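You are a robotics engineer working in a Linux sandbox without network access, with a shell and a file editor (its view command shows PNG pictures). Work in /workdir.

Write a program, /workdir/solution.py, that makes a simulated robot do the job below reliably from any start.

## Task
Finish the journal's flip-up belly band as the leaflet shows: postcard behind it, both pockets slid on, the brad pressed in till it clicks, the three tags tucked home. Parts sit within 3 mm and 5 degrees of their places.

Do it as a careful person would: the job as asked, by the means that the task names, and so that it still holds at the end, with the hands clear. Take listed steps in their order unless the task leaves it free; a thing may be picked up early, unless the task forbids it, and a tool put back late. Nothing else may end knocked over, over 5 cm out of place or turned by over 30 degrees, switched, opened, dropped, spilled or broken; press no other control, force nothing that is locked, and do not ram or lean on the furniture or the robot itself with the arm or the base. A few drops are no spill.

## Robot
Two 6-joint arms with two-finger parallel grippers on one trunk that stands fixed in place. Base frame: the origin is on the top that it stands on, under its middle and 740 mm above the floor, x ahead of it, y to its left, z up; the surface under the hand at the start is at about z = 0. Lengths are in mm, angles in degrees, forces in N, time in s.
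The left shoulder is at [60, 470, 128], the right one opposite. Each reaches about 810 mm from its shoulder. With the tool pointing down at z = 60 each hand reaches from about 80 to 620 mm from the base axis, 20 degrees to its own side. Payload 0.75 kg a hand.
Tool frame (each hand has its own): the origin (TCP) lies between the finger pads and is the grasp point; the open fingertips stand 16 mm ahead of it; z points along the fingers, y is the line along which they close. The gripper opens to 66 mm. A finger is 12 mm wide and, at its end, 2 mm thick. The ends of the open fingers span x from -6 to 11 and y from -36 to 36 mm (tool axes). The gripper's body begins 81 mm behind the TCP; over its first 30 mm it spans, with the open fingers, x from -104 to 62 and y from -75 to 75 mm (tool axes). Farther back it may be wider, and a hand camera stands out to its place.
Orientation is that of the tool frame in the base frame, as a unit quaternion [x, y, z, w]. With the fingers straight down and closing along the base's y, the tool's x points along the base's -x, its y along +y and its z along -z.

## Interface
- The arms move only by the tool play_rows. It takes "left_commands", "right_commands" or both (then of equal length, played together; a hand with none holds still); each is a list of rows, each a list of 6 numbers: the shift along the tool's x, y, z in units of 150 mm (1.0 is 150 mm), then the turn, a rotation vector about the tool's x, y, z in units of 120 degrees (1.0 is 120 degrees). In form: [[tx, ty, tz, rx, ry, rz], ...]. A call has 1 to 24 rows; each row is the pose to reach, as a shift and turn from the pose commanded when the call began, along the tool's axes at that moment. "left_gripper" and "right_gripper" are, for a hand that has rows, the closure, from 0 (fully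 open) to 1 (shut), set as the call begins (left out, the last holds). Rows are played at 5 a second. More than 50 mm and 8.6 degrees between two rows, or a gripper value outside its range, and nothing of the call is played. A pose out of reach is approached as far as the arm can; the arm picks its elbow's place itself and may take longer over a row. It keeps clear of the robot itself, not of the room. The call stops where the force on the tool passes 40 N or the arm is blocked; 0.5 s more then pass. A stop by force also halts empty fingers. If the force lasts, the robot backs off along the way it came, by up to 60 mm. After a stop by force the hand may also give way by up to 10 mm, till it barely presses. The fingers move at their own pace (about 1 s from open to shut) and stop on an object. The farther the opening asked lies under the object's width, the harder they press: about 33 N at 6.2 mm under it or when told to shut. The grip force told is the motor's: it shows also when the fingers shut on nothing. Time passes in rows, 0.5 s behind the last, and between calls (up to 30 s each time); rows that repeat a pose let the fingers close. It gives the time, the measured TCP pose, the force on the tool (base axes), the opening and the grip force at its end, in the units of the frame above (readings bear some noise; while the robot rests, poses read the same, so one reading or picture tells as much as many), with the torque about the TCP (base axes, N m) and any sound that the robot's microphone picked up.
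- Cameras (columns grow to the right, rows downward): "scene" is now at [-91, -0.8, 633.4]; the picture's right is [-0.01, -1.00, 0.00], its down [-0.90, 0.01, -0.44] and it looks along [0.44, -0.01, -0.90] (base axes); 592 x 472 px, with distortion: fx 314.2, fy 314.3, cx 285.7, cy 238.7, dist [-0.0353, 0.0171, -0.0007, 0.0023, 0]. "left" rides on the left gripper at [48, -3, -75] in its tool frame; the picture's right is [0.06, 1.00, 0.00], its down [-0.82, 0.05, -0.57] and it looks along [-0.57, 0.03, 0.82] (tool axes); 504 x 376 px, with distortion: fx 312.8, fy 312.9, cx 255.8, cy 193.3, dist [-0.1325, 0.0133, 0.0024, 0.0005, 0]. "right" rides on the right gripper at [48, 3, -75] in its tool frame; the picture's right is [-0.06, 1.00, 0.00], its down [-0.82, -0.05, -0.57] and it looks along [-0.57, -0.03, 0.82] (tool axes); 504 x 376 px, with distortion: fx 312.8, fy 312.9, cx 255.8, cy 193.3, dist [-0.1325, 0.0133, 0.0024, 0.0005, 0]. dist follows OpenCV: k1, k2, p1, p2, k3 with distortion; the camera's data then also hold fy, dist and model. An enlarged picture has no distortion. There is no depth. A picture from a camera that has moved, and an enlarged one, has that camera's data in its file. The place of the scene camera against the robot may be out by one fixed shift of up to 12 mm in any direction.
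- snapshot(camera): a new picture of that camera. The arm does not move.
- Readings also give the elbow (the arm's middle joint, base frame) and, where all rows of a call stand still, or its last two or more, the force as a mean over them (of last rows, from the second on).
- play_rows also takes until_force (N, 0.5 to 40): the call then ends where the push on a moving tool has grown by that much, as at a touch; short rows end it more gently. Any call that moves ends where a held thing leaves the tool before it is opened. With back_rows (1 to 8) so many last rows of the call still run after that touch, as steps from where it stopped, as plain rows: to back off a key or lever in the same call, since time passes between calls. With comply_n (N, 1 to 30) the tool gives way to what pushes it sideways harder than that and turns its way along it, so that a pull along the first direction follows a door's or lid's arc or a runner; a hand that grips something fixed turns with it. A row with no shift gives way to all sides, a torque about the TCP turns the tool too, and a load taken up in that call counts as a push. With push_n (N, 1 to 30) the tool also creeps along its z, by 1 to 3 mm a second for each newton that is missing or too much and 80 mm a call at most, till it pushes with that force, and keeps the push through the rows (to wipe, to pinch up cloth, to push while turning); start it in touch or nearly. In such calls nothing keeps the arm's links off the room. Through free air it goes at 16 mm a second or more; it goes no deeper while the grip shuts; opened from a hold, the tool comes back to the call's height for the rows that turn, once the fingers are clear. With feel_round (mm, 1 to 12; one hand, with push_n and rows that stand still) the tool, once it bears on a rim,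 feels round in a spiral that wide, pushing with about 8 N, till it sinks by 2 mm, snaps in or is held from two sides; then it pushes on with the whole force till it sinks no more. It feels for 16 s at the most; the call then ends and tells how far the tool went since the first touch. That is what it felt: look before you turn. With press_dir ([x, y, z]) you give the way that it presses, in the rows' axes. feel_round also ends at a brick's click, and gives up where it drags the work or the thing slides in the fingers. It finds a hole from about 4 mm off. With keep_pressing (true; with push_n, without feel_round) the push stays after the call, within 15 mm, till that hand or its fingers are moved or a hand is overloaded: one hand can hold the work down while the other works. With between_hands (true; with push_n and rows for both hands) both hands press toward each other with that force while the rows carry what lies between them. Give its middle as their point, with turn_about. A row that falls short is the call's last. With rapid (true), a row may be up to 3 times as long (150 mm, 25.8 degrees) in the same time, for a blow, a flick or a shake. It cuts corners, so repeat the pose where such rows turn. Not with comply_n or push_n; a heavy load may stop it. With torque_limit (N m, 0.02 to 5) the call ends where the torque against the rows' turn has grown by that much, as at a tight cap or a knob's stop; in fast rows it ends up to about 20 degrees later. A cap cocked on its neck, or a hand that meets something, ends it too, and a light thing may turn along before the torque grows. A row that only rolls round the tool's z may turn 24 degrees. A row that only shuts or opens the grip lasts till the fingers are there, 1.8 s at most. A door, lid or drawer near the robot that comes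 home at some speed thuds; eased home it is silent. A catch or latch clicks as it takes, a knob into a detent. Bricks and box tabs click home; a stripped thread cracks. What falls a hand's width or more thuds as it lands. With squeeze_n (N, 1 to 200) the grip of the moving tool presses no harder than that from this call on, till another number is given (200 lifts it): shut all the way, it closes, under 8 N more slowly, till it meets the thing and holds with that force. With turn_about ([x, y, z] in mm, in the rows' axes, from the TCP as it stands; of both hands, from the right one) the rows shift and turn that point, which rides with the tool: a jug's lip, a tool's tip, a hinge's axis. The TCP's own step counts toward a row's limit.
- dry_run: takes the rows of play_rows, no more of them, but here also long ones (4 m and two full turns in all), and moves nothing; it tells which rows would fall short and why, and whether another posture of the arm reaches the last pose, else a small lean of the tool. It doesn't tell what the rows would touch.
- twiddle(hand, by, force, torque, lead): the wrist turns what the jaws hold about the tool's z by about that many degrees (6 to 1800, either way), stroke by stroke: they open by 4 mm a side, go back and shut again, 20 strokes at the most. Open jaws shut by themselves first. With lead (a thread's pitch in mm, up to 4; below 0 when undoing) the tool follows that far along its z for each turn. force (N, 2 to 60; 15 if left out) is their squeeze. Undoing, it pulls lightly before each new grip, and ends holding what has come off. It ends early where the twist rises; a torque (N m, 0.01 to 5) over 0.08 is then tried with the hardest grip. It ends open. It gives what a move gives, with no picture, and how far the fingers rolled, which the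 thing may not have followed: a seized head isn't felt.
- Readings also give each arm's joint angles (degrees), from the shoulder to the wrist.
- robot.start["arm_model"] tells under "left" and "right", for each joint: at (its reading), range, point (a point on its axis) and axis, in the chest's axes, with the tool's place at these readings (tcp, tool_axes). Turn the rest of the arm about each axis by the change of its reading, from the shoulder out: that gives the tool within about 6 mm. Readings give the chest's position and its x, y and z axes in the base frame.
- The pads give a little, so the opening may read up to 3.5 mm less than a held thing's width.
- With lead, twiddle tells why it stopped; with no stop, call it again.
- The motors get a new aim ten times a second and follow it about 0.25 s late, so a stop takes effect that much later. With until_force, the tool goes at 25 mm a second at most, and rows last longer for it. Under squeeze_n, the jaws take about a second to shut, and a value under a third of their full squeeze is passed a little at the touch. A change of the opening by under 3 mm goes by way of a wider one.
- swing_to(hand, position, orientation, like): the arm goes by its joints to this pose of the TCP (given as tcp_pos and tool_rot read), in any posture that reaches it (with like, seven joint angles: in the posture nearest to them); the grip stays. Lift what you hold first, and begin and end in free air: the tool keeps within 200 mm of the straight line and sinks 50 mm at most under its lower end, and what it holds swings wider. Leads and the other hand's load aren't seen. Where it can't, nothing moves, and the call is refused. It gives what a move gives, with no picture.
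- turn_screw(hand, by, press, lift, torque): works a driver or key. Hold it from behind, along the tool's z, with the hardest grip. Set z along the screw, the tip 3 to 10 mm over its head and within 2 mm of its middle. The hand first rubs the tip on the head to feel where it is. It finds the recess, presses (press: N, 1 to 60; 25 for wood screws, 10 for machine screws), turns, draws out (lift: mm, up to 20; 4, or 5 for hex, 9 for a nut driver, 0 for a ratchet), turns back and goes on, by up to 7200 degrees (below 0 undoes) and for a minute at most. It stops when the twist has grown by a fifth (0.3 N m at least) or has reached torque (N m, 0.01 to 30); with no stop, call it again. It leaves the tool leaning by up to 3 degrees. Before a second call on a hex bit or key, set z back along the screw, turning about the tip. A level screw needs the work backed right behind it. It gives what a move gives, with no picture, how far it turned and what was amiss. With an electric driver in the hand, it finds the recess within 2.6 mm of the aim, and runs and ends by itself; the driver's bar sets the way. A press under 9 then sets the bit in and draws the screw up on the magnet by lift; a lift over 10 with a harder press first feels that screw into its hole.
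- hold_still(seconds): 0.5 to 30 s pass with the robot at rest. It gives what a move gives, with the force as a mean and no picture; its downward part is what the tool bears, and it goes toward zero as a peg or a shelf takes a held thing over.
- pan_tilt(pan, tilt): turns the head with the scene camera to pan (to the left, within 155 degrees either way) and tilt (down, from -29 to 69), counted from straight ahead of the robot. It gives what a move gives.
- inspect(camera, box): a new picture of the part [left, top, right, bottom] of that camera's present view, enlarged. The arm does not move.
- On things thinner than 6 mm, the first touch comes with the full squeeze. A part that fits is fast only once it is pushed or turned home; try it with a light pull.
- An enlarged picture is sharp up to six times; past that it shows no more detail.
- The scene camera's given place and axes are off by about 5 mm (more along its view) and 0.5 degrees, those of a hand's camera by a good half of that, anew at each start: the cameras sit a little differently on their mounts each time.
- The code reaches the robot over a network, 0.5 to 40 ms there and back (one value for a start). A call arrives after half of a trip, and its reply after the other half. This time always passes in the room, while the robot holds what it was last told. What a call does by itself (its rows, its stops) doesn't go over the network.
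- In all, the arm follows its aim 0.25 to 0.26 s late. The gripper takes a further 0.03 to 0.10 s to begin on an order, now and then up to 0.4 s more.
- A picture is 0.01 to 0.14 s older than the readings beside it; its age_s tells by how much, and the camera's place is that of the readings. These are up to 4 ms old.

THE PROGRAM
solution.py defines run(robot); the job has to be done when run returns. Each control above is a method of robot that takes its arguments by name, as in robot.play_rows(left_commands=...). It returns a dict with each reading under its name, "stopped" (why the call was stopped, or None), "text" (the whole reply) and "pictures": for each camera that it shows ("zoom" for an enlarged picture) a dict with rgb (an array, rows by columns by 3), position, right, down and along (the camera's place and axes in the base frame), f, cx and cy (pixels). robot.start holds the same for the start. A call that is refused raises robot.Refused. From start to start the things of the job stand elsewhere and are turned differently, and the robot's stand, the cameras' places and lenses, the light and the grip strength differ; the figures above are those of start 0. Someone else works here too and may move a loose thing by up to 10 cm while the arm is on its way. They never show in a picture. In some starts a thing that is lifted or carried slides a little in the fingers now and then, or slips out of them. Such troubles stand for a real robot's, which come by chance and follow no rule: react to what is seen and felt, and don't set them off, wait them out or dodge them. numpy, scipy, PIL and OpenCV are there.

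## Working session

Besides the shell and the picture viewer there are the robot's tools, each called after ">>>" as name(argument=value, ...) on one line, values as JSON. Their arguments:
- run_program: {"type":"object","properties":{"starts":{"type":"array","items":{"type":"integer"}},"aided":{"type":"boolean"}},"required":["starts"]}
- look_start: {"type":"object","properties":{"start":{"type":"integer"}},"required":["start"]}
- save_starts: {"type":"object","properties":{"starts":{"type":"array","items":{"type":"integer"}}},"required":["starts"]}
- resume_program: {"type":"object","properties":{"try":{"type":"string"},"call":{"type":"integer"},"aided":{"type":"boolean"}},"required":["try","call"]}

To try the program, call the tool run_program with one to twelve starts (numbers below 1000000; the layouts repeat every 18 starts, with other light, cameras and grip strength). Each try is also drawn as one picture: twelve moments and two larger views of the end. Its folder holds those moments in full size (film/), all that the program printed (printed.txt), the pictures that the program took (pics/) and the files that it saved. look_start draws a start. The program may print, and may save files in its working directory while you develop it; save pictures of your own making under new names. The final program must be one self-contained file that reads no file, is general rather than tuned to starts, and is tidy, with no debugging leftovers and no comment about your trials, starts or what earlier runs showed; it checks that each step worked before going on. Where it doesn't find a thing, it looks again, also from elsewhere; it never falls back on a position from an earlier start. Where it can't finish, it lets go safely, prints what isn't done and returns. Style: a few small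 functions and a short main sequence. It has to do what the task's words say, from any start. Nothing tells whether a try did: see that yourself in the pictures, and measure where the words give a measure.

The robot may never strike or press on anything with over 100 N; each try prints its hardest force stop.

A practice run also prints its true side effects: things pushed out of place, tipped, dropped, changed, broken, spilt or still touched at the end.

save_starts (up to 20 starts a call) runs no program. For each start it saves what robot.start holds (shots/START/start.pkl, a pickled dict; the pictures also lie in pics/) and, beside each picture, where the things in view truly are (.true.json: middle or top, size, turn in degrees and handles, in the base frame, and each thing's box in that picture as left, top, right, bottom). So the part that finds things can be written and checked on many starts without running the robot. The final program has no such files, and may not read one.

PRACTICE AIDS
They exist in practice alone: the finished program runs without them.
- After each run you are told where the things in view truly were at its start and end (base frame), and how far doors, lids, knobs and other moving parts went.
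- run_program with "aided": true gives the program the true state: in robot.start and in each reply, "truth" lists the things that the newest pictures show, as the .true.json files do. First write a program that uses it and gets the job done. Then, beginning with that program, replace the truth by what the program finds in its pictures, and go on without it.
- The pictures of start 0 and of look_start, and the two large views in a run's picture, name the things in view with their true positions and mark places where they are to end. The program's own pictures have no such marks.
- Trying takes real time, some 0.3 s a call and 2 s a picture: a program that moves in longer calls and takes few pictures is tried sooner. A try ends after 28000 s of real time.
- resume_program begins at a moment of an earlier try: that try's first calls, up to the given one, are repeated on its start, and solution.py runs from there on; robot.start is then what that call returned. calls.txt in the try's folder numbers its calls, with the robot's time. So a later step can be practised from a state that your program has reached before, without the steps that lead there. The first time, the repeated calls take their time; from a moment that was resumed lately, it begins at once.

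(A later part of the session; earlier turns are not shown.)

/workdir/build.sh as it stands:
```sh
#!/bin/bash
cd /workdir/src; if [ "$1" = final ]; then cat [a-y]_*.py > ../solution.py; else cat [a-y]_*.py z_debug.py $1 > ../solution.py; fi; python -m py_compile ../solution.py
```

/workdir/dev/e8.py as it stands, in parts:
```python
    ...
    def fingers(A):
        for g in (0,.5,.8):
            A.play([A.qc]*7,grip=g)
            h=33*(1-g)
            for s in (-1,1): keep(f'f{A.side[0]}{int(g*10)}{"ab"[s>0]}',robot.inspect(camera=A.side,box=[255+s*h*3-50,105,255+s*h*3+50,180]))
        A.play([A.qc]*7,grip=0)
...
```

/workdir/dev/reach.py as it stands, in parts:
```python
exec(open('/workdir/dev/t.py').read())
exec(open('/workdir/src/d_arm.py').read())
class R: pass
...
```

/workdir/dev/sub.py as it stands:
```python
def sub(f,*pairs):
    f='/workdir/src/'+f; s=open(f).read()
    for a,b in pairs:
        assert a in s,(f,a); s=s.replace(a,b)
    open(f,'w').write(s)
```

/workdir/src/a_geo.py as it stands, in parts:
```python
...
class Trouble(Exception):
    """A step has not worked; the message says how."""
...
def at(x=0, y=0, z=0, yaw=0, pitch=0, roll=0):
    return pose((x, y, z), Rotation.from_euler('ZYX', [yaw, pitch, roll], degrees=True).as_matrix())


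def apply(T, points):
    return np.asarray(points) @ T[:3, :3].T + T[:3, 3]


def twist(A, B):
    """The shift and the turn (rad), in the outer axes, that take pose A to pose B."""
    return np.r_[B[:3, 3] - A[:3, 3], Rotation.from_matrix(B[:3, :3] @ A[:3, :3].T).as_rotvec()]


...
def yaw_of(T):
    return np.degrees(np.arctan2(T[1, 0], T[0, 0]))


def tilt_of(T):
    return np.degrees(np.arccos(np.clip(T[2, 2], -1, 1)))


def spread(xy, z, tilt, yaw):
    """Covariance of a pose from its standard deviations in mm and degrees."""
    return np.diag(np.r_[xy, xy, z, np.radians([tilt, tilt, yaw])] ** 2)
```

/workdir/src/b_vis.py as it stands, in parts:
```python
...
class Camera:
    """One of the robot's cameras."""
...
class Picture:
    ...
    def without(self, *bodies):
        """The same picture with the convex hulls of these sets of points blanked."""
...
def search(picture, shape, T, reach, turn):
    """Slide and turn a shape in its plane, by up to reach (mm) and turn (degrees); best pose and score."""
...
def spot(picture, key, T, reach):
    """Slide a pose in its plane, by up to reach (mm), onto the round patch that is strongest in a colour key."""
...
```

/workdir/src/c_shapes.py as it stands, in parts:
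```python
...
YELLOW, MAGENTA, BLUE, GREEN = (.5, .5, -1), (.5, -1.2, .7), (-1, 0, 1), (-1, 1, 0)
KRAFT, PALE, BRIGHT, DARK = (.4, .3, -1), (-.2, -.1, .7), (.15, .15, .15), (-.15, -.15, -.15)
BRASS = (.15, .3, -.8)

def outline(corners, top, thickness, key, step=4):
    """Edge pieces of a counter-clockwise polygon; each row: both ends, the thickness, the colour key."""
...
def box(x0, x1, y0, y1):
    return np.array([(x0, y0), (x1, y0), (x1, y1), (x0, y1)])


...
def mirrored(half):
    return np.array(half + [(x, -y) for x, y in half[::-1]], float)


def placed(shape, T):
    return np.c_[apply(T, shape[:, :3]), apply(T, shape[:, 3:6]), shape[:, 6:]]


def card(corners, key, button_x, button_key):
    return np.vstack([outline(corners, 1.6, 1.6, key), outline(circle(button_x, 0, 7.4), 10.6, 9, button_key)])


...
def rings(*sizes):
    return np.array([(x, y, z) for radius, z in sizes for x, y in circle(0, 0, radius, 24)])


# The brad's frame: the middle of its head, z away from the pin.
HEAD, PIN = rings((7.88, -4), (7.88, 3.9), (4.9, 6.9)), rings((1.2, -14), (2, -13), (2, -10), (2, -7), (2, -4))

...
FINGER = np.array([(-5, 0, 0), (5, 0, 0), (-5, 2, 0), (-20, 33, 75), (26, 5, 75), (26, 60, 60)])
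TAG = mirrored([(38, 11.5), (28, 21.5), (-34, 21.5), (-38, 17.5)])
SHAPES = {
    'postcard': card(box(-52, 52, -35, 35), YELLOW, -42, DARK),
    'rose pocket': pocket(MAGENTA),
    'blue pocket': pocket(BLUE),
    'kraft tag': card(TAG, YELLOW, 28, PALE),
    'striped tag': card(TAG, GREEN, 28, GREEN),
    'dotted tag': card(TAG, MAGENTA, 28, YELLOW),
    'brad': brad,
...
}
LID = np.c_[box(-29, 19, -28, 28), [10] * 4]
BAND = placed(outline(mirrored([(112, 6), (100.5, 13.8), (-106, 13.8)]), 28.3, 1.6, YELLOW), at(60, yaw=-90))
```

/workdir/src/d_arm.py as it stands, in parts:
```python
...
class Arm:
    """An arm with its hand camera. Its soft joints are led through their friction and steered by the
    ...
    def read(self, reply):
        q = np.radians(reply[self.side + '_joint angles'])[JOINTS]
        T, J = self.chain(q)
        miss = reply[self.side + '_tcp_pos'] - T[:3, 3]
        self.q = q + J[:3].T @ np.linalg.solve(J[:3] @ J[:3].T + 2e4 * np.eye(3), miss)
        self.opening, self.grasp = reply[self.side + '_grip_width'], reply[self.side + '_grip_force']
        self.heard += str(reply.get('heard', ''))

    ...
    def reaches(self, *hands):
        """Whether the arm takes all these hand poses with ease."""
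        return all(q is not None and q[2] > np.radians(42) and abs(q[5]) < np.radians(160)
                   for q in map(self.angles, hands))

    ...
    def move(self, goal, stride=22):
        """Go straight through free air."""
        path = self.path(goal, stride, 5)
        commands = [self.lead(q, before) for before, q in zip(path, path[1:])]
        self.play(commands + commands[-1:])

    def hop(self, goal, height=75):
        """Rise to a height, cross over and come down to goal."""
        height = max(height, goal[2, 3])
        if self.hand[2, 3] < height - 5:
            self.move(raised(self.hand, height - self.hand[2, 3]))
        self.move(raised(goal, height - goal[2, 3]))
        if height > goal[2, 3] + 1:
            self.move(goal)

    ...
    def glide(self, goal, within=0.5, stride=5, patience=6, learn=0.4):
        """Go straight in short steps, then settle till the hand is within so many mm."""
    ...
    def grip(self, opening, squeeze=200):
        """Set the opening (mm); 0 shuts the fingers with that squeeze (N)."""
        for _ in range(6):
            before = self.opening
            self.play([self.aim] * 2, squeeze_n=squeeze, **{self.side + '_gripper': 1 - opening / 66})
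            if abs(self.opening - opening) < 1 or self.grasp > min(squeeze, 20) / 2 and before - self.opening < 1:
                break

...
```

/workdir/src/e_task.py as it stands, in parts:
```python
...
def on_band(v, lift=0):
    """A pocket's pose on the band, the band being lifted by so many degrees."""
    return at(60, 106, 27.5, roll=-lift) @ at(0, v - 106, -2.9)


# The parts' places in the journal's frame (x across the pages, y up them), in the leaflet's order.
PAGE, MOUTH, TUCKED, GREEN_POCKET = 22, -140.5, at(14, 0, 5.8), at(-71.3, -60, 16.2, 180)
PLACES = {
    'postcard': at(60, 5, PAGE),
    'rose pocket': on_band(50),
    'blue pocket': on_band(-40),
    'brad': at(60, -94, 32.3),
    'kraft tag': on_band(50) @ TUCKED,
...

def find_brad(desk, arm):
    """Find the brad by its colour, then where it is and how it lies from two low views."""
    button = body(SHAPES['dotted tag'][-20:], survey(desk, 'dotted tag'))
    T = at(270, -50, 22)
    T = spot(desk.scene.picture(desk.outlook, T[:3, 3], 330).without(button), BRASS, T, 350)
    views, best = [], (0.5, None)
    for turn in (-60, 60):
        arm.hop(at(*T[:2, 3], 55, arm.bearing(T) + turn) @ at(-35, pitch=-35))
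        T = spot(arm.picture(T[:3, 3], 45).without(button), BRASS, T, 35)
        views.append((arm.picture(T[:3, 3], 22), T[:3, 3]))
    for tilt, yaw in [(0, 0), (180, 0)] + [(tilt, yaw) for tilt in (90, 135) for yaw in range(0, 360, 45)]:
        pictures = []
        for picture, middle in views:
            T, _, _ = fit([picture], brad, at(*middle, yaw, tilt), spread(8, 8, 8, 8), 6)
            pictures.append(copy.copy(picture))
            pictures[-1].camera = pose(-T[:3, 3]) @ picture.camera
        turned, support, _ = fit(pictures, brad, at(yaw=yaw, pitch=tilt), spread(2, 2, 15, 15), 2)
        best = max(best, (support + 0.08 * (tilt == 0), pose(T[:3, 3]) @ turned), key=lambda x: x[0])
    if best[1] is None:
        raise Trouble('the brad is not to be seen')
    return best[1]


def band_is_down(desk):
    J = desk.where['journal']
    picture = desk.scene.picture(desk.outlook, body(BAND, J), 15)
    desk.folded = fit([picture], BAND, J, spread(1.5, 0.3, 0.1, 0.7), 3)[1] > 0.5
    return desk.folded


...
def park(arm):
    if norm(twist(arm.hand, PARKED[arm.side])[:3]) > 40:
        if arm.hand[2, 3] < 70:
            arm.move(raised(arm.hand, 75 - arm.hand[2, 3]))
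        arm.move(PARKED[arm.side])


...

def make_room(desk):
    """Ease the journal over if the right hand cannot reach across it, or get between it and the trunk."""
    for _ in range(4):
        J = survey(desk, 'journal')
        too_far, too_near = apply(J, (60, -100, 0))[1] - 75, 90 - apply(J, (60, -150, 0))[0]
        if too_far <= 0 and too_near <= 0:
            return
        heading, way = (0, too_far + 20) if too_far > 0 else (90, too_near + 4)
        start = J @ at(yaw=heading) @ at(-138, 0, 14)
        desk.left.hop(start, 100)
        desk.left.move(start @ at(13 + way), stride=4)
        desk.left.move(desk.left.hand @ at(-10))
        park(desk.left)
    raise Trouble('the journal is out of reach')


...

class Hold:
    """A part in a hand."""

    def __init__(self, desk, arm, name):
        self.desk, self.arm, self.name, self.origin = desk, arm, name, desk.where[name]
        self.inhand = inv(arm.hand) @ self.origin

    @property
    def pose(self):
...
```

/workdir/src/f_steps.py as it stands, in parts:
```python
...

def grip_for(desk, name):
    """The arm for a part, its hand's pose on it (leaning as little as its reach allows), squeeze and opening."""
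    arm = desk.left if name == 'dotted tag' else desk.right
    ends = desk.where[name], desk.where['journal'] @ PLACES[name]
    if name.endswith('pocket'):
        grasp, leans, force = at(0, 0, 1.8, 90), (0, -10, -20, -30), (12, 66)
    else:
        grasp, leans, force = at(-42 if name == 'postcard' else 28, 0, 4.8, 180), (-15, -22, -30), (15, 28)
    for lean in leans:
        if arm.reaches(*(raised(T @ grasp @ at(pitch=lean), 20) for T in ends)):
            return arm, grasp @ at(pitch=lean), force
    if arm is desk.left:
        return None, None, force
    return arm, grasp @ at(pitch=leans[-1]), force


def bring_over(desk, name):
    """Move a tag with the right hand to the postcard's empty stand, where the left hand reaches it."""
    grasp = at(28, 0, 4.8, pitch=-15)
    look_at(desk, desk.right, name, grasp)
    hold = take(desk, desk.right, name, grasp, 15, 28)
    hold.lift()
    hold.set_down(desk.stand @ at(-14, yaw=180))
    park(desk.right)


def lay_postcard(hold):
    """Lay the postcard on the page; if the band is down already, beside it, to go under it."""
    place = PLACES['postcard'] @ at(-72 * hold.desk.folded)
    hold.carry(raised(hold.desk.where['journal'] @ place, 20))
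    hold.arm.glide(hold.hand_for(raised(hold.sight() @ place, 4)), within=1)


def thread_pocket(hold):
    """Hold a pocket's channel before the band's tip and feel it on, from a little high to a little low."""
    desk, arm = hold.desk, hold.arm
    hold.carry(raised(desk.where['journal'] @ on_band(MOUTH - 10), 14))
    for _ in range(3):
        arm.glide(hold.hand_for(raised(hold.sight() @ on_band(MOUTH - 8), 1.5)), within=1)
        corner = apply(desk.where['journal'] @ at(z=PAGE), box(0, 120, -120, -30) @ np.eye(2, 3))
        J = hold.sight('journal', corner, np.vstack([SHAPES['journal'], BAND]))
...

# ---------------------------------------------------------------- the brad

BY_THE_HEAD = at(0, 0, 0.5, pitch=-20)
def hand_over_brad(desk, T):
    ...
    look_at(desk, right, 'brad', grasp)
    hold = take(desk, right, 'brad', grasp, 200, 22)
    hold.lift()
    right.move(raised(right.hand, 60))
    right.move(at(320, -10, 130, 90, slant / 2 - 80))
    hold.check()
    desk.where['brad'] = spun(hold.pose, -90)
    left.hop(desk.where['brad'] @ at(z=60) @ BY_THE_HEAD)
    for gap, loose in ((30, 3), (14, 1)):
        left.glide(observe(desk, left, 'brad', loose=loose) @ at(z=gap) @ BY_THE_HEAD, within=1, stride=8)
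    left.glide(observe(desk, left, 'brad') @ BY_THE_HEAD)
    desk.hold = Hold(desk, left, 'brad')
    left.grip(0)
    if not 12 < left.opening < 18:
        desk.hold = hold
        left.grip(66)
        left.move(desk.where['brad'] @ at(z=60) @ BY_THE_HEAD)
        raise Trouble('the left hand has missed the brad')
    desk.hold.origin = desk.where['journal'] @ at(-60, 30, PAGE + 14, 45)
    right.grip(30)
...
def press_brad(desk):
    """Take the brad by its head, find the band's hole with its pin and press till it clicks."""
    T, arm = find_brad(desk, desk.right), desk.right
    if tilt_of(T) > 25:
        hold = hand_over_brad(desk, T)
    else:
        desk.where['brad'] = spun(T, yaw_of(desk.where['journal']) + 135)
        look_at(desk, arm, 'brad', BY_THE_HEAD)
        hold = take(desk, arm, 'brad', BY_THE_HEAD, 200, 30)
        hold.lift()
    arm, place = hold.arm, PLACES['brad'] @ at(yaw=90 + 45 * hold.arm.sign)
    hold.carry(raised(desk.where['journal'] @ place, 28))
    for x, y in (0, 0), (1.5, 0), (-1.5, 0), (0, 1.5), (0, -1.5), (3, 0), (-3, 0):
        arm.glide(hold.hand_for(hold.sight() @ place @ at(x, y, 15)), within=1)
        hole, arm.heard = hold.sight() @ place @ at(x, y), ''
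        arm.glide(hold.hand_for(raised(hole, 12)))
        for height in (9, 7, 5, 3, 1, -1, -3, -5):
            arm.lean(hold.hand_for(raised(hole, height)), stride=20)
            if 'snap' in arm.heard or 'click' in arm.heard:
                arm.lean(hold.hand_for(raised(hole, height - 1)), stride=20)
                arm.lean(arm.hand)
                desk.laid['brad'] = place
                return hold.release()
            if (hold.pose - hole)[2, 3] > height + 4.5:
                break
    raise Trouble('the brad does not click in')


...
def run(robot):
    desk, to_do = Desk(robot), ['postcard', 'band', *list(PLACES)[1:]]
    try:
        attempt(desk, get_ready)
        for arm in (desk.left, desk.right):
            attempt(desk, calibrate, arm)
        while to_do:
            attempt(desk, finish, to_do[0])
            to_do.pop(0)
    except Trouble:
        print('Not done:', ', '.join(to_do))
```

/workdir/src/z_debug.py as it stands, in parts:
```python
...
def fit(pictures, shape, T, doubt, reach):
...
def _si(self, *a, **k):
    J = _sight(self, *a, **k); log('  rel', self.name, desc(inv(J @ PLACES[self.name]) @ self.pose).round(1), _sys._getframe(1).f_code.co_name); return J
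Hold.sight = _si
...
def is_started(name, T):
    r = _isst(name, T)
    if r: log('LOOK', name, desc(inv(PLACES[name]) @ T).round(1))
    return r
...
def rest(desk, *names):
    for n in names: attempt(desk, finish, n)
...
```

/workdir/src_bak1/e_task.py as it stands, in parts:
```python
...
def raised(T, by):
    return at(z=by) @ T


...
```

```bash
cd /workdir; python - <<'E'
exec(open('dev/sub.py').read())
sub('c_shapes.py',
("rings((7.88, -4), (7.88, 3.9), (4.9, 6.9))","rings((7.94, -4), (7.94, 4), (5, 7))"),
("BRASS = (.15, .3, -.8)","BRASS, CREAM, WINE = (.15, .3, -.8), (-1.2, .6, .8), (.5, -1.3, .6)"),
("""def card(corners, key, button_x, button_key):
    return np.vstack([outline(corners, 1.6, 1.6, key),""","""def card(corners, key, button_x, button_key, thickness=1.6):
    return np.vstack([outline(corners, 1.6, thickness, key),"""),
("TAG = mirrored([(38, 11.5), (28, 21.5), (-34, 21.5), (-38, 17.5)])","TAG = mirrored([(37.85, 11.4), (27.9, 21.35), (-34.9, 21.35), (-37.85, 18.4)])"),
("card(TAG, GREEN, 28, GREEN)","card(TAG * 0.995, CREAM, 28, (-.9, .6, 0), 0)"),
("card(TAG, MAGENTA, 28, YELLOW)","card(TAG, WINE, 28, YELLOW)"),
("LID = np.c_","GREEN_POCKET = at(-71.3, -60, 16.2, 180)\nSHAPES['green pocket'] = placed(SHAPES['journal'], inv(GREEN_POCKET))\nLID = np.c_"))
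s=open('src/e_task.py').read(); a=s.index("# The parts' places"); b=s.index('def find_brad')
s=s[:a]+'''# The parts in the leaflet's order: what each goes on or into, and its place there.
# The journal's frame has x across the pages and y up them; a pocket's has x towards its mouth.
PAGE, MOUTH, TUCKED = 22, -140.5, at(14, 0, 5.8)
HOMES = {
    'postcard': ('journal', at(60, 5, PAGE)),
    'rose pocket': ('journal', on_band(50)),
    'blue pocket': ('journal', on_band(-40)),
    'brad': ('journal', at(60, -94, 32.3)),
    'kraft tag': ('rose pocket', TUCKED),
    'striped tag': ('blue pocket', TUCKED),
    'dotted tag': ('green pocket', TUCKED),
    'green pocket': ('journal', GREEN_POCKET),
}
PARKED = {'left': at(190, 400, 250, yaw=-30), 'right': at(190, -430, 250, yaw=30)}


class Desk:
    """The robot and what it knows of the things."""

    def __init__(self, robot):
        self.robot, self.scene = robot, Camera(robot, 'scene')
        self.left, self.right = Arm(robot, 'left'), Arm(robot, 'right')
        self.outlook = None                         # the scene camera's place
        self.where = {}                             # poses as last seen
        self.laid = {'green pocket': GREEN_POCKET}  # poses of started parts, on what they go on or into
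        self.hold = None                            # the part that is in a hand
        self.stand = None                           # the postcard's stand on the board
        self.folded = False

    def follow_journal(self):
        for name, (base, _) in [('green pocket', HOMES['green pocket']), *HOMES.items()]:
            if name in self.laid:
                self.where[name] = self.where[base] @ self.laid[name]

    def covers(self, name):
        """What hides some of a card that has been started."""
        if name not in self.laid or not name.endswith(('card', 'tag')):
            return []
        lids = [apply(self.where[other], LID) for other in self.laid if other.endswith('pocket')]
        return lids + [body(BAND, self.where['journal'])] * (name == 'postcard' and self.folded)


# ---------------------------------------------------------------- finding things

def survey(desk, name, rise=0.5):
    """Find a thing with the scene camera: about its last place, then on its side, then all over the table."""
    shape, is_journal = SHAPES[name], name == 'journal'
    height = 0 if is_journal else 15
    areas = [(at(270, 70 if is_journal else -200, height), 170, 180), (at(270, -20, height), 380, 180)]
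    if is_journal and name in desk.where:
        areas.insert(0, (at(*desk.where[name][:2, 3], 0, yaw_of(desk.where[name])), 110, 24))
    for middle, reach, turn in areas:
        wide = desk.scene.picture(desk.outlook, middle[:3, 3], reach * 0.8 + norm(shape[:, :2], axis=1).max())
        T, _ = search(wide, shape, middle, reach, turn)
        close = desk.scene.picture(desk.outlook, body(shape, T), 30)
        T, support, _ = fit([close], shape, T, spread(5, rise, 0.3 + rise / 20, 3), 9 if is_journal else 4)
        if support > 0.55:
            desk.where[name] = T
            return T
    raise Trouble(f'the {name} is not to be seen')


def observe(desk, arm, name, hiding=(), doubt=spread(2, 2, 1, 2), near=None, shape=None):
    """Measure a thing with a hand's camera, looking round about if it is not quite where it was."""
    shape, T, reach = SHAPES[name] if shape is None else shape, desk.where[name], 1.5 * doubt[0, 0] ** 0.5
    hiding = [*hiding, *desk.covers(name)]
    picture = arm.picture(body(shape, T) if near is None else near, 4 * reach).without(*hiding)
    found, support, _ = fit([picture], shape, T, doubt, reach)
    if support < 0.55:
        picture = arm.picture(body(shape, T), 50).without(*hiding)
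        T = spot(picture, BRASS, T, 25) if shape is brad else search(picture, shape, T, 50, 12)[0]
        T, better, _ = fit([picture], shape, T, 4 * doubt, 6)
        found, support = (T, better) if better > max(0.55, support + 0.1) else (found, support)
    if support < 0.4:
        raise Trouble(f'the {name} is not where it was')
    desk.where[name] = found
    return found


'''+s[b:]
a=s.index("class Hold:")
s=s[:a]+'''ROUGHLY, LEVEL = spread(4, 4, 1, 2), spread(2, 0.4, 0.3, 1.5)


class Hold:
    """A part in a hand; grasp is the pose on it that the hand was meant to take."""

    def __init__(self, desk, arm, name, grasp):
        self.desk, self.arm, self.name, self.origin = desk, arm, name, desk.where[name]
        x, _, z = (inv(arm.hand) @ self.origin @ grasp)[:3, 3]
        self.inhand = at(x, 0, z) @ inv(grasp)

    @property
    def pose(self):
        return self.arm.hand @ self.inhand

    def hand_for(self, goal):
        return goal @ inv(self.inhand)

    def body(self):
        return body(SHAPES[self.name], self.pose)

    def check(self):
        """Measure how the part sits in the fingers."""
        picture = self.arm.picture(self.body(), 8).without(*self.desk.covers(self.name))
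        for loose in (1, 3):
            T, support, _ = fit([picture], SHAPES[self.name], self.pose, spread(1.5, 1.5, 2, 2) * loose ** 2, 3 * loose)
            if support > 0.5:
                break
        if support < 0.4 or self.arm.opening < 1:
            raise Trouble(f'the {self.name} is not in the fingers as it should be')
        self.inhand = inv(self.arm.hand) @ T

    def sight(self, **view):
        """Measure the part in the fingers, then what it goes on or into; the pose of that."""
        self.check()
        base = HOMES[self.name][0]
        if base != 'journal':
            view = dict(doubt=LEVEL, near=apply(self.desk.where[base], LID * (1.5, 1.5, 1)))
        return observe(self.desk, self.arm, base, [self.body()], **view)

    def lift(self):
        self.desk.laid.pop(self.name, None)
        self.arm.lean(raised(self.arm.hand, 12), stride=4.1)
        self.arm.move(raised(self.arm.hand, 12))
        self.check()

    def carry(self, goal):
        """Carry the part low over the other things, so that it would not fall far."""
        hand = self.hand_for(goal)
        self.arm.hop(hand, hand[2, 3] + 52 - body(SHAPES[self.name], goal)[:, 2].min())

    def release(self):
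        self.desk.where[self.name], self.desk.hold = self.pose, None
        self.arm.grip(min(self.arm.opening + 14, 66))
        self.arm.move(raised(self.arm.hand, 25), stride=6)
        self.arm.grip(66)

    def set_down(self, goal):
        self.carry(raised(goal, 10))
        self.check()
        self.arm.glide(self.hand_for(raised(goal, 4)), within=1)
        self.arm.lean(self.hand_for(raised(goal, 0.5)))
        self.release()


def look_at(desk, arm, name, grasp):
    """Hold the open hand over a part and measure it."""
    arm.hop(raised(desk.where[name] @ grasp, 50))
    return observe(desk, arm, name, doubt=ROUGHLY)


def take(desk, arm, name, grasp, squeeze, opening):
    """Close the hand on a part that it has looked at."""
    arm.move(raised(desk.where[name] @ grasp, 16))
    goal = observe(desk, arm, name) @ grasp
    arm.grip(opening)
    arm.glide(raised(goal, 10), within=1.2)
    arm.glide(raised(goal, 3), within=0.8)
    arm.lean(goal, patience=2)
    desk.hold = Hold(desk, arm, name, grasp)
    arm.grip(0, squeeze)
    return desk.hold
'''
open('src/e_task.py','w').write(s)

s=open('src/f_steps.py').read(); a=s.index("def grip_for"); b=s.index('# ---------------------------------------------------------------- the brad')
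s=s[:a]+'''def grip_for(desk, name):
    """The arm for a part, and its hand's pose on it, leaning as little as the reach allows (None if too far)."""
    arm, (base, place) = desk.left if name == 'dotted tag' else desk.right, HOMES[name]
    grasp = {'postcard': at(-42, 0, 5.5, 180), 'pocket': at(0, 0, 1.8, 90),
             'tag': at(28, 0, 5.5, 90 * arm.sign)}[name.split()[-1]]
    for lean in (-15, -22, -30) if name == 'postcard' else (0, -10, -20, -30):
        if arm.reaches(*(raised(T @ grasp @ at(pitch=lean), 25) for T in (desk.where[name], desk.where[base] @ place))):
            return arm, grasp @ at(pitch=lean)
    return arm, None


def bring_over(desk, name):
    """Move a tag with the right hand to the postcard's empty stand, where the left hand reaches it."""
    grasp = at(28, 0, 5.5, -90)
    look_at(desk, desk.right, name, grasp)
    hold = take(desk, desk.right, name, grasp, 15, 28)
    hold.lift()
    hold.set_down(desk.stand @ at(-22, -10, yaw=135))
    park(desk.right)


def lay_postcard(hold):
    """Lay the postcard on the page; if the band is down already, beside it, to go under it."""
    place = HOMES['postcard'][1] @ at(-72 * hold.desk.folded)
    hold.carry(raised(hold.desk.where['journal'] @ place, 20))
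    hold.arm.glide(hold.hand_for(raised(hold.sight() @ place, 4)), within=1)


def thread_pocket(hold):
    """Hold a pocket's channel before the band's tip and feel it on, from a little high to a little low."""
    desk, arm = hold.desk, hold.arm
    hold.carry(raised(desk.where['journal'] @ on_band(MOUTH - 10), 14))
    for _ in range(3):
        arm.glide(hold.hand_for(raised(hold.sight() @ on_band(MOUTH - 8), 1.5)), within=1)
        corner = apply(desk.where['journal'] @ at(z=PAGE), box(0, 120, -120, -30) @ np.eye(2, 3))
        J = hold.sight(near=corner, shape=np.vstack([SHAPES['journal'], BAND]))
        arm.glide(hold.hand_for(raised(J @ on_band(MOUTH - 2), 1.2)), within=0.7)
        for height in np.linspace(1.2, -1.8, 7):
            arm.lean(hold.hand_for(raised(J @ on_band(MOUTH + 5), height)), stride=20)
            if (inv(J) @ hold.pose)[1, 3] > MOUTH + 3:
                break
        if (inv(hold.sight()) @ hold.pose)[1, 3] > MOUTH + 2:
            return arm.lean(hold.hand_for(J @ on_band(MOUTH + 20, 0.3)))
    raise Trouble(f'the {hold.name} does not go onto the band')


def start_tag(hold):
    """Rest a tag's nose on its pocket's lip and push it into the slot."""
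    def nose_at(P, x, height):
        return hold.hand_for(P @ at(x, 0, 5.8 + height, pitch=-1.5) @ at(38))
    arm = hold.arm
    hold.carry(nose_at(hold.desk.where[HOMES[hold.name][0]], 27, 16) @ hold.inhand)
    for press in (1, 2, 0):
        arm.glide(nose_at(hold.sight(), 26, 5), within=1)
        P = hold.sight()
        arm.glide(nose_at(P, 24.5, 2.5), within=0.7)
        for x in (24, 20, 16, 12):
            arm.lean(nose_at(P, x, -press))
        P = hold.sight()
        if apply(inv(P) @ hold.pose, (-38, 0, 0))[0] < 16:
            return
        arm.lean(nose_at(P, 25, 1))
    raise Trouble(f'the {hold.name} does not go into its pocket')


def is_started(name, T):
    """Whether a part with this pose, on what it goes on or into, only has to slide to its place."""
    off = inv(HOMES[name][1]) @ T
    x, y, z = off[:3, 3]
    inside = {'postcard': -75 < x < 12 and abs(y) < 12, 'pocket': abs(x) < 4 and T[1, 3] > MOUTH + 6,
              'tag': -6 < x < 40 and abs(y) < 5}[name.split()[-1]]
    return inside and abs(z) < 2.5 and abs(yaw_of(off)) < 15 and tilt_of(off) < 6


def slide_home(hold):
    """Slide a started part to its place in stages, measuring it after each."""
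    desk, name, (base, place) = hold.desk, hold.name, HOMES[hold.name]
    desk.laid[name] = inv(desk.where[base]) @ hold.pose
    for _ in range(9):
        B = hold.sight()
        desk.laid[name] = inv(B) @ hold.pose
        x, y, _ = apply(inv(place), desk.laid[name][:3, 3])
        if name.endswith('pocket'):
            short = min(y + 40, 0)
            goal = on_band(place[1, 3] + short, 2 if short < 0 else 0.3)
        else:
            short = np.sign(x) * max(abs(x) - 20, 0)
            goal = place @ at(short, 0, 0.4)
        if abs(short) > 0:
            hold.arm.move(hold.hand_for(B @ goal), stride=5)
        else:
            hold.arm.glide(hold.hand_for(B @ goal), within=0.6, patience=4, learn=0.15)
            if np.hypot(x, y) < 3:
                break
    desk.laid[name] = inv(B) @ hold.pose
    hold.release()


def look_home(desk, arm, name, grasp):
    """Hold the open hand over a part's place and measure what it goes on or into."""
    base, place = HOMES[name]
    arm.hop(raised(desk.where[base] @ place @ grasp, 50))
    J = observe(desk, arm, 'journal', doubt=ROUGHLY)
    desk.follow_journal()
    if base.endswith(('rose pocket', 'blue pocket')):
        desk.laid[base] = inv(J) @ observe(desk, arm, base, doubt=LEVEL)
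    return desk.where[base]


def place_part(desk, name):
    """Get a flat part to its place from wherever it is now, till a look from above finds it there."""
    kind, (base, place) = name.split()[-1], HOMES[name]
    if name not in desk.laid:
        survey(desk, name)
        if name == 'postcard':
            desk.stand = desk.where[name] if desk.stand is None else desk.stand
            band_is_down(desk)
        if name == 'dotted tag' and grip_for(desk, name)[1] is None:
            bring_over(desk, name)
    for tolerance in (1.5, 1.7, 2, 2.4, 2.8):
        arm, grasp = grip_for(desk, name)
        if grasp is None:
            raise Trouble(f'the {name} is out of reach')
        if kind == 'tag' or norm((desk.where[name] - desk.where['journal'])[:2, 3]) < 170:
            look_home(desk, arm, name, grasp)
        try:
            T = inv(desk.where[base]) @ look_at(desk, arm, name, grasp)
        finally:
            desk.laid.pop(name, None)
        if is_started(name, T):
            desk.laid[name], off = T, inv(place) @ T
            if norm(off[:2, 3]) < tolerance and abs(yaw_of(off)) < 1.5 * tolerance:
                return
        hold = take(desk, arm, name, grasp, *((12, 66) if kind == 'pocket' else (15, 28)))
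        if name not in desk.laid:
            hold.lift()
            {'postcard': lay_postcard, 'pocket': thread_pocket, 'tag': start_tag}[kind](hold)
        slide_home(hold)
    raise Trouble(f'the {name} does not stay in its place')


'''+s[b:]
s=s.replace("PLACES['brad']","HOMES['brad'][1]").replace("desk.hold = Hold(desk, left, 'brad')","desk.hold = Hold(desk, left, 'brad', BY_THE_HEAD)")
s=s.replace("""    for gap, loose in ((30, 3), (14, 1)):
        left.glide(observe(desk, left, 'brad', loose=loose) @""","""    for gap in (30, 14):
        left.glide(observe(desk, left, 'brad', doubt=ROUGHLY) @""")
s=s.replace("""    make_room(desk)
""","""    make_room(desk)
    desk.follow_journal()
""").replace("*list(PLACES)[1:]]","*list(HOMES)[1:-1]]")
open('src/f_steps.py','w').write(s)
sub('z_debug.py',("inv(J @ PLACES[self.name])","inv(J @ HOMES[self.name][1])"),("inv(PLACES[name])","inv(HOMES[name][1])"))
sub('d_arm.py',("""        height = max(height, goal[2, 3])
""","""        if norm(twist(self.hand, goal) * [1, 1, 1, 99, 99, 99]) < 6:
            return
        height = max(height, goal[2, 3])
"""))
E
cat > src/x1.py <<'E'

def go_on(desk):
    rest(desk, 'kraft tag', 'striped tag', 'dotted tag')
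E
./resume.sh 032 brad x1.py
```

```text
032_start0 call 281
```

>>> resume_program(try="032_start0", call=281, aided=true)

```text
start 0: the program ran to its end; ended at 636 s after 341 calls; force stops 0; side effects: none; picture: runs/034_start0/film.png
truly, at the start (base frame, mm): open journal middle [281.0, 88.0, 14.0], turned -102.0 degrees; fern postcard middle [219.0, -160.0, 20.0], turned -95.0 degrees; rose pocket middle [383.0, -143.0, 20.0], turned -95.0 degrees; blue pocket middle [303.0, -136.0, 20.0], turned -95.0 degrees; kraft button tag middle [388.0, -249.0, 20.0], turned -95.0 degrees; striped button tag middle [330.0, -244.0, 20.0], turned -95.0 degrees; dotted button tag middle [273.0, -239.0, 20.0], turned -95.0 degrees; brass brad middle [200.0, -258.0, 20.0], turned -95.0 degrees; belly band middle [382.0, 5.0, 132.0], turned to 97.0 degrees (shut 0.0, open 150.0); belly band leaflet middle [571.0, 194.0, 133.0], turned -93.0 degrees; ephemera board middle [298.0, -196.0, 10.0], turned -95.0 degrees
truly, at the end (base frame, mm): open journal middle [284.0, 85.0, 14.0], turned -102.0 degrees; fern postcard middle [276.0, 26.0, 27.0], turned -102.0 degrees; rose pocket middle [318.0, 16.0, 29.0], turned -102.0 degrees; blue pocket middle [231.0, 36.0, 29.0], turned -102.0 degrees; kraft button tag middle [315.0, 2.0, 35.0], turned -102.0 degrees; striped button tag middle [228.0, 23.0, 35.0], turned -101.0 degrees; dotted button tag middle [244.0, 180.0, 27.0], turned -102.0 degrees; brass brad middle [180.0, 46.0, 29.0], turned -96.0 degrees; pink toddler t-shirt middle [338.0, 555.0, 23.0]; ephemera board middle [298.0, -197.0, 10.0], turned -95.0 degrees; belly band middle [271.0, 26.0, 28.0], turned to -0.0 degrees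 (shut 0.0, open 150.0)
truly, parts that move: belly band turns from 0 (shut) to 150 (open) degrees: 97 at the start, -0 to 97 on the way, -0 at the end
the blue pocket is not where it was: looking again
```

```bash
cd /workdir; ls; ls src dev runs; wc -l src/*; cat build.sh resume.sh lg.sh st.sh; cat src/a_geo.py src/b_vis.py
```

```text
__pycache__
build.sh
dev
lg.sh
pics
resume.sh
runs
shots
solution.py
src
src_bak1
st.sh
start0
surv
dev:
b1.py
b2.py
b3.py
b4.py
b5.py
c1.py
c2.py
c3.py
carm.py
e1.py
e2.py
e3.py
e4.py
e5.py
e6.py
e7.py
e8.py
err.pkl
grid.py
kin.py
leafmap.png
lib0.py
lib1.py
m1.py
map.png
mont.py
p1.py
p2.py
plot.py
r2.py
reach.py
show.py
sub.py
t.py
t1.py
t2.py
t3.py
t4.py
t5.py
vis0.py

runs:
002_start0
003_start0
004_start0
004_start1
004_start2
004_start3
004_start4
004_start5
004_start6
004_start7
004_start8
005_start10
005_start11
005_start12
005_start13
005_start14
005_start15
005_start16
005_start17
005_start9
006_start1
007_start1
008_start1
009_start1
010_start1
011_start1
012_start1
013_start1
014_start1
015_start1
016_start1
017_start0
017_start13
017_start5
018_start0
019_start0
021_start2
022_start2
023_start0
024_start0
025_start0
026_start0
026_start5
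027_start0
028_start1
028_start16
028_start3
028_start7
028_start9
029_start0
029_start1
030_start0
031_start0
032_start0
033_start0
034_start0

src:
a_geo.py
b_vis.py
c_shapes.py
d_arm.py
e_task.py
f_steps.py
x1.py
z_debug.py
   64 src/a_geo.py
  154 src/b_vis.py
  108 src/c_shapes.py
  153 src/d_arm.py
  298 src/e_task.py
  295 src/f_steps.py
    3 src/x1.py
  105 src/z_debug.py
 1180 total
#!/bin/bash
cd /workdir/src; if [ "$1" = final ]; then cat [a-y]_*.py > ../solution.py; else cat [a-y]_*.py z_debug.py $1 > ../solution.py; fi; python -m py_compile ../solution.py
#!/bin/bash
# resume.sh RUN LABEL extra.py : solution.py that goes on (go_on(desk) in extra.py) from that checkpoint
cd /workdir; ./build.sh $3
python - "$1" "$2" <<'PY'
import sys,glob,base64,pickle
f=glob.glob(f'/workdir/runs/{sys.argv[1]}*/state_{sys.argv[2]}.pkl')[0]; b=open(f,'rb').read()
open('/workdir/solution.py','a').write(f"\n_STATE = {base64.b64encode(b)!r}\n"); print(f.split('/')[3], 'call', pickle.loads(b)[0])
PY
#!/bin/bash
# lg.sh RUN [from-call] [to-call] [pattern] : compact log
awk -v n=${2:-0} -v m=${3:-99999} '{c=substr($1,2)+0} c>=n && c<=m' $(ls -d /workdir/runs/$1* | head -1)/log.txt | grep -E "${4:-.}" | sed 's/  */ /g; s/\[ /[/g; s/ pic[0-9]*//; s/ [0-9]*s\]/]/; s/\. / /g; s/\.\]/]/g; s/ button tag//' | cut -c1-130
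#!/bin/bash
# st.sh RUN from to : steps
awk -v a=$2 -v b=$3 '$1>=a && $1<=b' $(ls -d /workdir/runs/$1* | head -1)/steps.txt | sed 's/  */ /g; s/\[ /[/g; s/glide\/step/./; s/dq.*//' | cut -c1-150
import contextlib
import copy

import cv2
import numpy as np
from numpy.linalg import inv, norm
from scipy.optimize import least_squares
from scipy.spatial.transform import Rotation


class Trouble(Exception):
    """A step has not worked; the message says how."""


# ---------------------------------------------------------------- poses (4 x 4, mm)

def pose(p=(0, 0, 0), R=np.eye(3)):
    T = np.eye(4)
    T[:3, :3], T[:3, 3] = R, p
    return T


def rot(vector):
    return Rotation.from_rotvec(vector).as_matrix()


def at(x=0, y=0, z=0, yaw=0, pitch=0, roll=0):
    return pose((x, y, z), Rotation.from_euler('ZYX', [yaw, pitch, roll], degrees=True).as_matrix())


def apply(T, points):
    return np.asarray(points) @ T[:3, :3].T + T[:3, 3]


def twist(A, B):
    """The shift and the turn (rad), in the outer axes, that take pose A to pose B."""
    return np.r_[B[:3, 3] - A[:3, 3], Rotation.from_matrix(B[:3, :3] @ A[:3, :3].T).as_rotvec()]


def moved(T, by):
    return pose(T[:3, 3] + by[:3], rot(by[3:]) @ T[:3, :3])


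def raised(T, by):
    return at(z=by) @ T


def spun(T, heading):
    """A pose spun about its own z axis till its y axis lies square to a heading (degrees)."""
    x = np.cross(at(yaw=heading)[:3, 1], T[:3, 2])
    return pose(T[:3, 3], np.c_[x / norm(x), np.cross(T[:3, 2], x / norm(x)), T[:3, 2]])


def yaw_of(T):
    return np.degrees(np.arctan2(T[1, 0], T[0, 0]))


def tilt_of(T):
    return np.degrees(np.arccos(np.clip(T[2, 2], -1, 1)))


def spread(xy, z, tilt, yaw):
    """Covariance of a pose from its standard deviations in mm and degrees."""
    return np.diag(np.r_[xy, xy, z, np.radians([tilt, tilt, yaw])] ** 2)


# ---------------------------------------------------------------- seeing

class Camera:
    """One of the robot's cameras."""

    def __init__(self, robot, name):
        self.robot, self.name, self.lens = robot, name, robot.start['pictures'][name]

    def picture(self, place, points, margin):
        """An enlarged picture of these points and a margin (mm) round them, the camera being at place."""
        d = apply(inv(place), np.atleast_2d(points))
        d[:, 2] = np.maximum(d[:, 2], 30)
        rays = np.clip(d[:, :2] / d[:, 2:], -1, 1)
        pixels = self.lens['f'] * rays * (1 + self.lens['dist'][0] * (rays ** 2).sum(1, keepdims=True))
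        size = np.array(self.lens['rgb'].shape[1::-1])
        pad = self.lens['f'] * margin / np.median(d[:, 2])
        low, high = (np.clip(p + [self.lens['cx'], self.lens['cy']], 0, size)
                     for p in (pixels.min(0) - pad, pixels.max(0) + pad))
        half = size / 2 * np.clip(((high - low) / size).max(), 1 / 6, 1)
        middle = np.clip((low + high) / 2, half, size - half)
        reply = self.robot.inspect(camera=self.name, box=np.r_[middle - half, middle + half].tolist())
        return Picture(reply['pictures']['zoom'], place)


def camera_place(data):
    return pose(data['position'], Rotation.from_matrix(np.c_[data['right'], data['down'], data['along']]).as_matrix())


class Picture:
    """An undistorted picture, kept as log colours so that light and colour cast cancel at edges."""

    def __init__(self, data, camera):
        self.log = np.log(cv2.GaussianBlur(data['rgb'].astype(np.float32), (0, 0), 0.6) + 12)
        self.f, self.centre, self.camera = data['f'], np.array([data['cx'], data['cy']]), camera

    def pixels(self, points):
        d = apply(inv(self.camera), points)
        return self.centre + self.f * d[..., :2] / np.maximum(d[..., 2:], 1)

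    def sample(self, pixels):
        flat = pixels.reshape(len(pixels), -1, 2).astype(np.float32)
        colours = cv2.remap(self.log, flat, None, cv2.INTER_LINEAR, borderValue=(np.nan,) * 3)
        return colours.reshape(*pixels.shape[:-1], 3)

    def plan(self, T, cell, n):
        """The xy plane of a pose as seen square on, in n by n cells of so many mm."""
        x, y = np.meshgrid(*[(np.arange(3 * n) - 3 * n // 2) * cell / 3] * 2)
        fine = self.sample(self.pixels(apply(T, np.dstack([x, y, 0 * x]))))
        return cv2.resize(fine, (n, n), interpolation=cv2.INTER_AREA)

    def without(self, *bodies):
        """The same picture with the convex hulls of these sets of points blanked."""
        other = copy.copy(self)
        other.log = self.log.copy()
        for points in bodies:
            hull = cv2.convexHull(np.int32(np.clip(self.pixels(points), -9999, 9999)))
            cv2.fillConvexPoly(other.log, hull, (np.nan,) * 3)
            cv2.polylines(other.log, [hull], True, (np.nan,) * 3, 4)
        return other


def silhouette(shape, T, eye):
    """The ends of a shape's edge pieces as seen from eye: the lower edge where a side face shows."""
    a, b, up = apply(T, shape[:, :3]), apply(T, shape[:, 3:6]), T[:3, 2]
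    facing = (np.cross(b - a, up) * (eye - a)).sum(1) > 0
    drop = np.outer((facing == (up @ (eye - T[:3, 3]) > 0)) * shape[:, 6], up)
    return a - drop, b - drop


def search(picture, shape, T, reach, turn):
    """Slide and turn a shape in its plane, by up to reach (mm) and turn (degrees); best pose and score."""
    size = norm(shape[:, :2], axis=1).max()
    cell, top, eye = max(size / 20, reach / 200), T[2, 3] + np.median(shape[:, 2]), picture.camera[:3, 3]
    shifts, margin = int(reach / cell) + 1, int((size + 20) / cell)
    plan, slopes = picture.plan(at(*T[:2, 3], top), cell, 2 * (shifts + margin) + 1), {}
    for key in set(map(tuple, shape[:, 7:])):
        gy, gx = np.nan_to_num(np.gradient(cv2.GaussianBlur(plan @ np.float32(key), (3, 3), 0.5)))
        slopes[key] = np.array([gx, gy]) / (np.hypot(gx, gy) + 0.04)
    best, pieces = (-1, T), shape[::len(shape) // 70 + 1]
    for yaw in np.arange(-turn, turn + 1, 4):
        U = moved(T, np.r_[0, 0, 0, 0, 0, np.radians(yaw)])
        a, b = (eye + (p - eye) * (top - eye[2]) / (p[:, 2:] - eye[2]) for p in silhouette(pieces, U, eye))
        cells = np.clip(np.round(((a + b) / 2 - T[:3, 3]) / cell), -margin, margin).astype(int) + margin
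        along = np.float32((b - a) / norm(b - a, axis=1, keepdims=True))
        score = 0
        for (i, j, _), (dx, dy, _), key in zip(cells, along, pieces[:, 7:]):
            gx, gy = slopes[tuple(key)][:, j:j + 2 * shifts + 1, i:i + 2 * shifts + 1]
            score = score + dx * gy - dy * gx
        j, i = np.unravel_index(score.argmax(), score.shape)
        if score[j, i] / len(pieces) > best[0]:
            best = score[j, i] / len(pieces), at((i - shifts) * cell, (j - shifts) * cell) @ U
    return best[::-1]


def spot(picture, key, T, reach):
    """Slide a pose in its plane, by up to reach (mm), onto the round patch that is strongest in a colour key."""
    cells = int(reach / 1.5) + 5
    strength = np.nan_to_num(picture.plan(T, 1.5, 2 * cells + 1) @ np.float32(key), nan=-9)
    patches = cv2.blur(cv2.erode(strength, cv2.getStructuringElement(cv2.MORPH_ELLIPSE, (7, 7))), (3, 3))
    j, i = np.unravel_index(patches.argmax(), patches.shape)
    return T @ at((i - cells) * 1.5, (j - cells) * 1.5)


def find_edges(picture, shape, T, reach):
    """For each edge piece in view: its middle, the plane through the camera in which the picture
    shows its edge (normal and offset), how clear that edge is, and the size of a pixel there."""
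    eye, axes = picture.camera[:3, 3], picture.camera[:3, :3]
    shape = shape(apply(inv(T), eye)) if callable(shape) else shape
    a, b = silhouette(shape, T, eye)
    pa, pb = picture.pixels(a), picture.pixels(b)
    shown = np.isfinite(picture.sample(np.stack([pa, pb], axis=1))).all((1, 2))
    if not shown.any():
        return np.zeros((0, 9))
    middle, pa, pb, key = (a + b)[shown] / 2, pa[shown], pb[shown], shape[shown, 7:]
    out = (pb - pa)[:, ::-1] * [-1, 1] / norm(pb - pa, axis=1, keepdims=True)
    out *= np.sign(T[:3, 2] @ (eye - T[:3, 3]))
    pixel = (middle - eye) @ axes[:, 2] / picture.f
    radius = np.clip(reach / pixel, 1.5, 60)
    k = np.arange(-radius.max() - 2, radius.max() + 2, 0.5)
    strip = pa[:, None] + np.linspace(0, 1, 7)[:, None] * (pb - pa)[:, None]
    profile = np.median(picture.sample(strip[:, :, None] + k[:, None] * out[:, None, None]), axis=1)
    step, k = np.nan_to_num(profile[:, :-4] - profile[:, 4:]), k[2:-2]
    strength = np.maximum((step * key[:, None]).sum(2), 0)
    near = np.maximum(1 - 0.6 * (k / radius[:, None]) ** 2, 0) * (abs(k) <= radius[:, None])
    peaks = (strength[:, 1:-1] >= np.maximum(strength[:, :-2], strength[:, 2:])) * (strength * near)[:, 1:-1]
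    i = peaks.argmax(1) + 1
    left, peak, right = (strength[np.arange(len(i)), i + d] for d in (-1, 0, 1))
    offset = k[i] + 0.25 * np.clip((right - left) / (2 * peak - left - right + 1e-6), -1, 1)
    found = (pa + pb) / 2 + offset[:, None] * out - picture.centre
    normal = np.c_[out, -(found * out).sum(1) / picture.f] @ axes.T
    return np.c_[middle, normal, normal @ eye, np.clip(peaks.max(1) / 0.06, 0, 1) ** 2, pixel]


def fit(pictures, shape, T, doubt, reach):
    """Fit a shape's pose to the edges in pictures, from pose T with covariance doubt.
    Returns the pose, the share of the edges in view that bear it out, and its new covariance."""
    start, firmness = T, inv(doubt)
    for r in np.geomspace(reach, min(reach, 0.5), 5):
        edges = np.vstack([find_edges(p, shape, T, r) for p in pictures])
        if len(edges) < 6:
            return start, 0, doubt
        points, normal, offset, clear, pixel = apply(inv(T), edges[:, :3]), edges[:, 3:6], *edges[:, 6:].T
        noise = np.hypot(0.08, 0.4 * pixel)
        for slack in np.geomspace(0.7, 0.25, 5) * r:
            arms = points @ T[:3, :3].T
            miss = offset - ((arms + T[:3, 3]) * normal).sum(1)
            J = np.c_[normal, np.cross(arms, normal)]
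            width = np.hypot(slack, 2 * noise)
            weight = clear / (1 + (miss / width) ** 2) ** 2 / (0.5 * width) ** 2
            information = firmness + J.T @ (weight[:, None] * J)
            T = moved(T, np.linalg.solve(information, J.T @ (weight * miss) + firmness @ twist(T, start)))
    return T, np.mean(clear * (abs(miss) < width)), inv(information)
```

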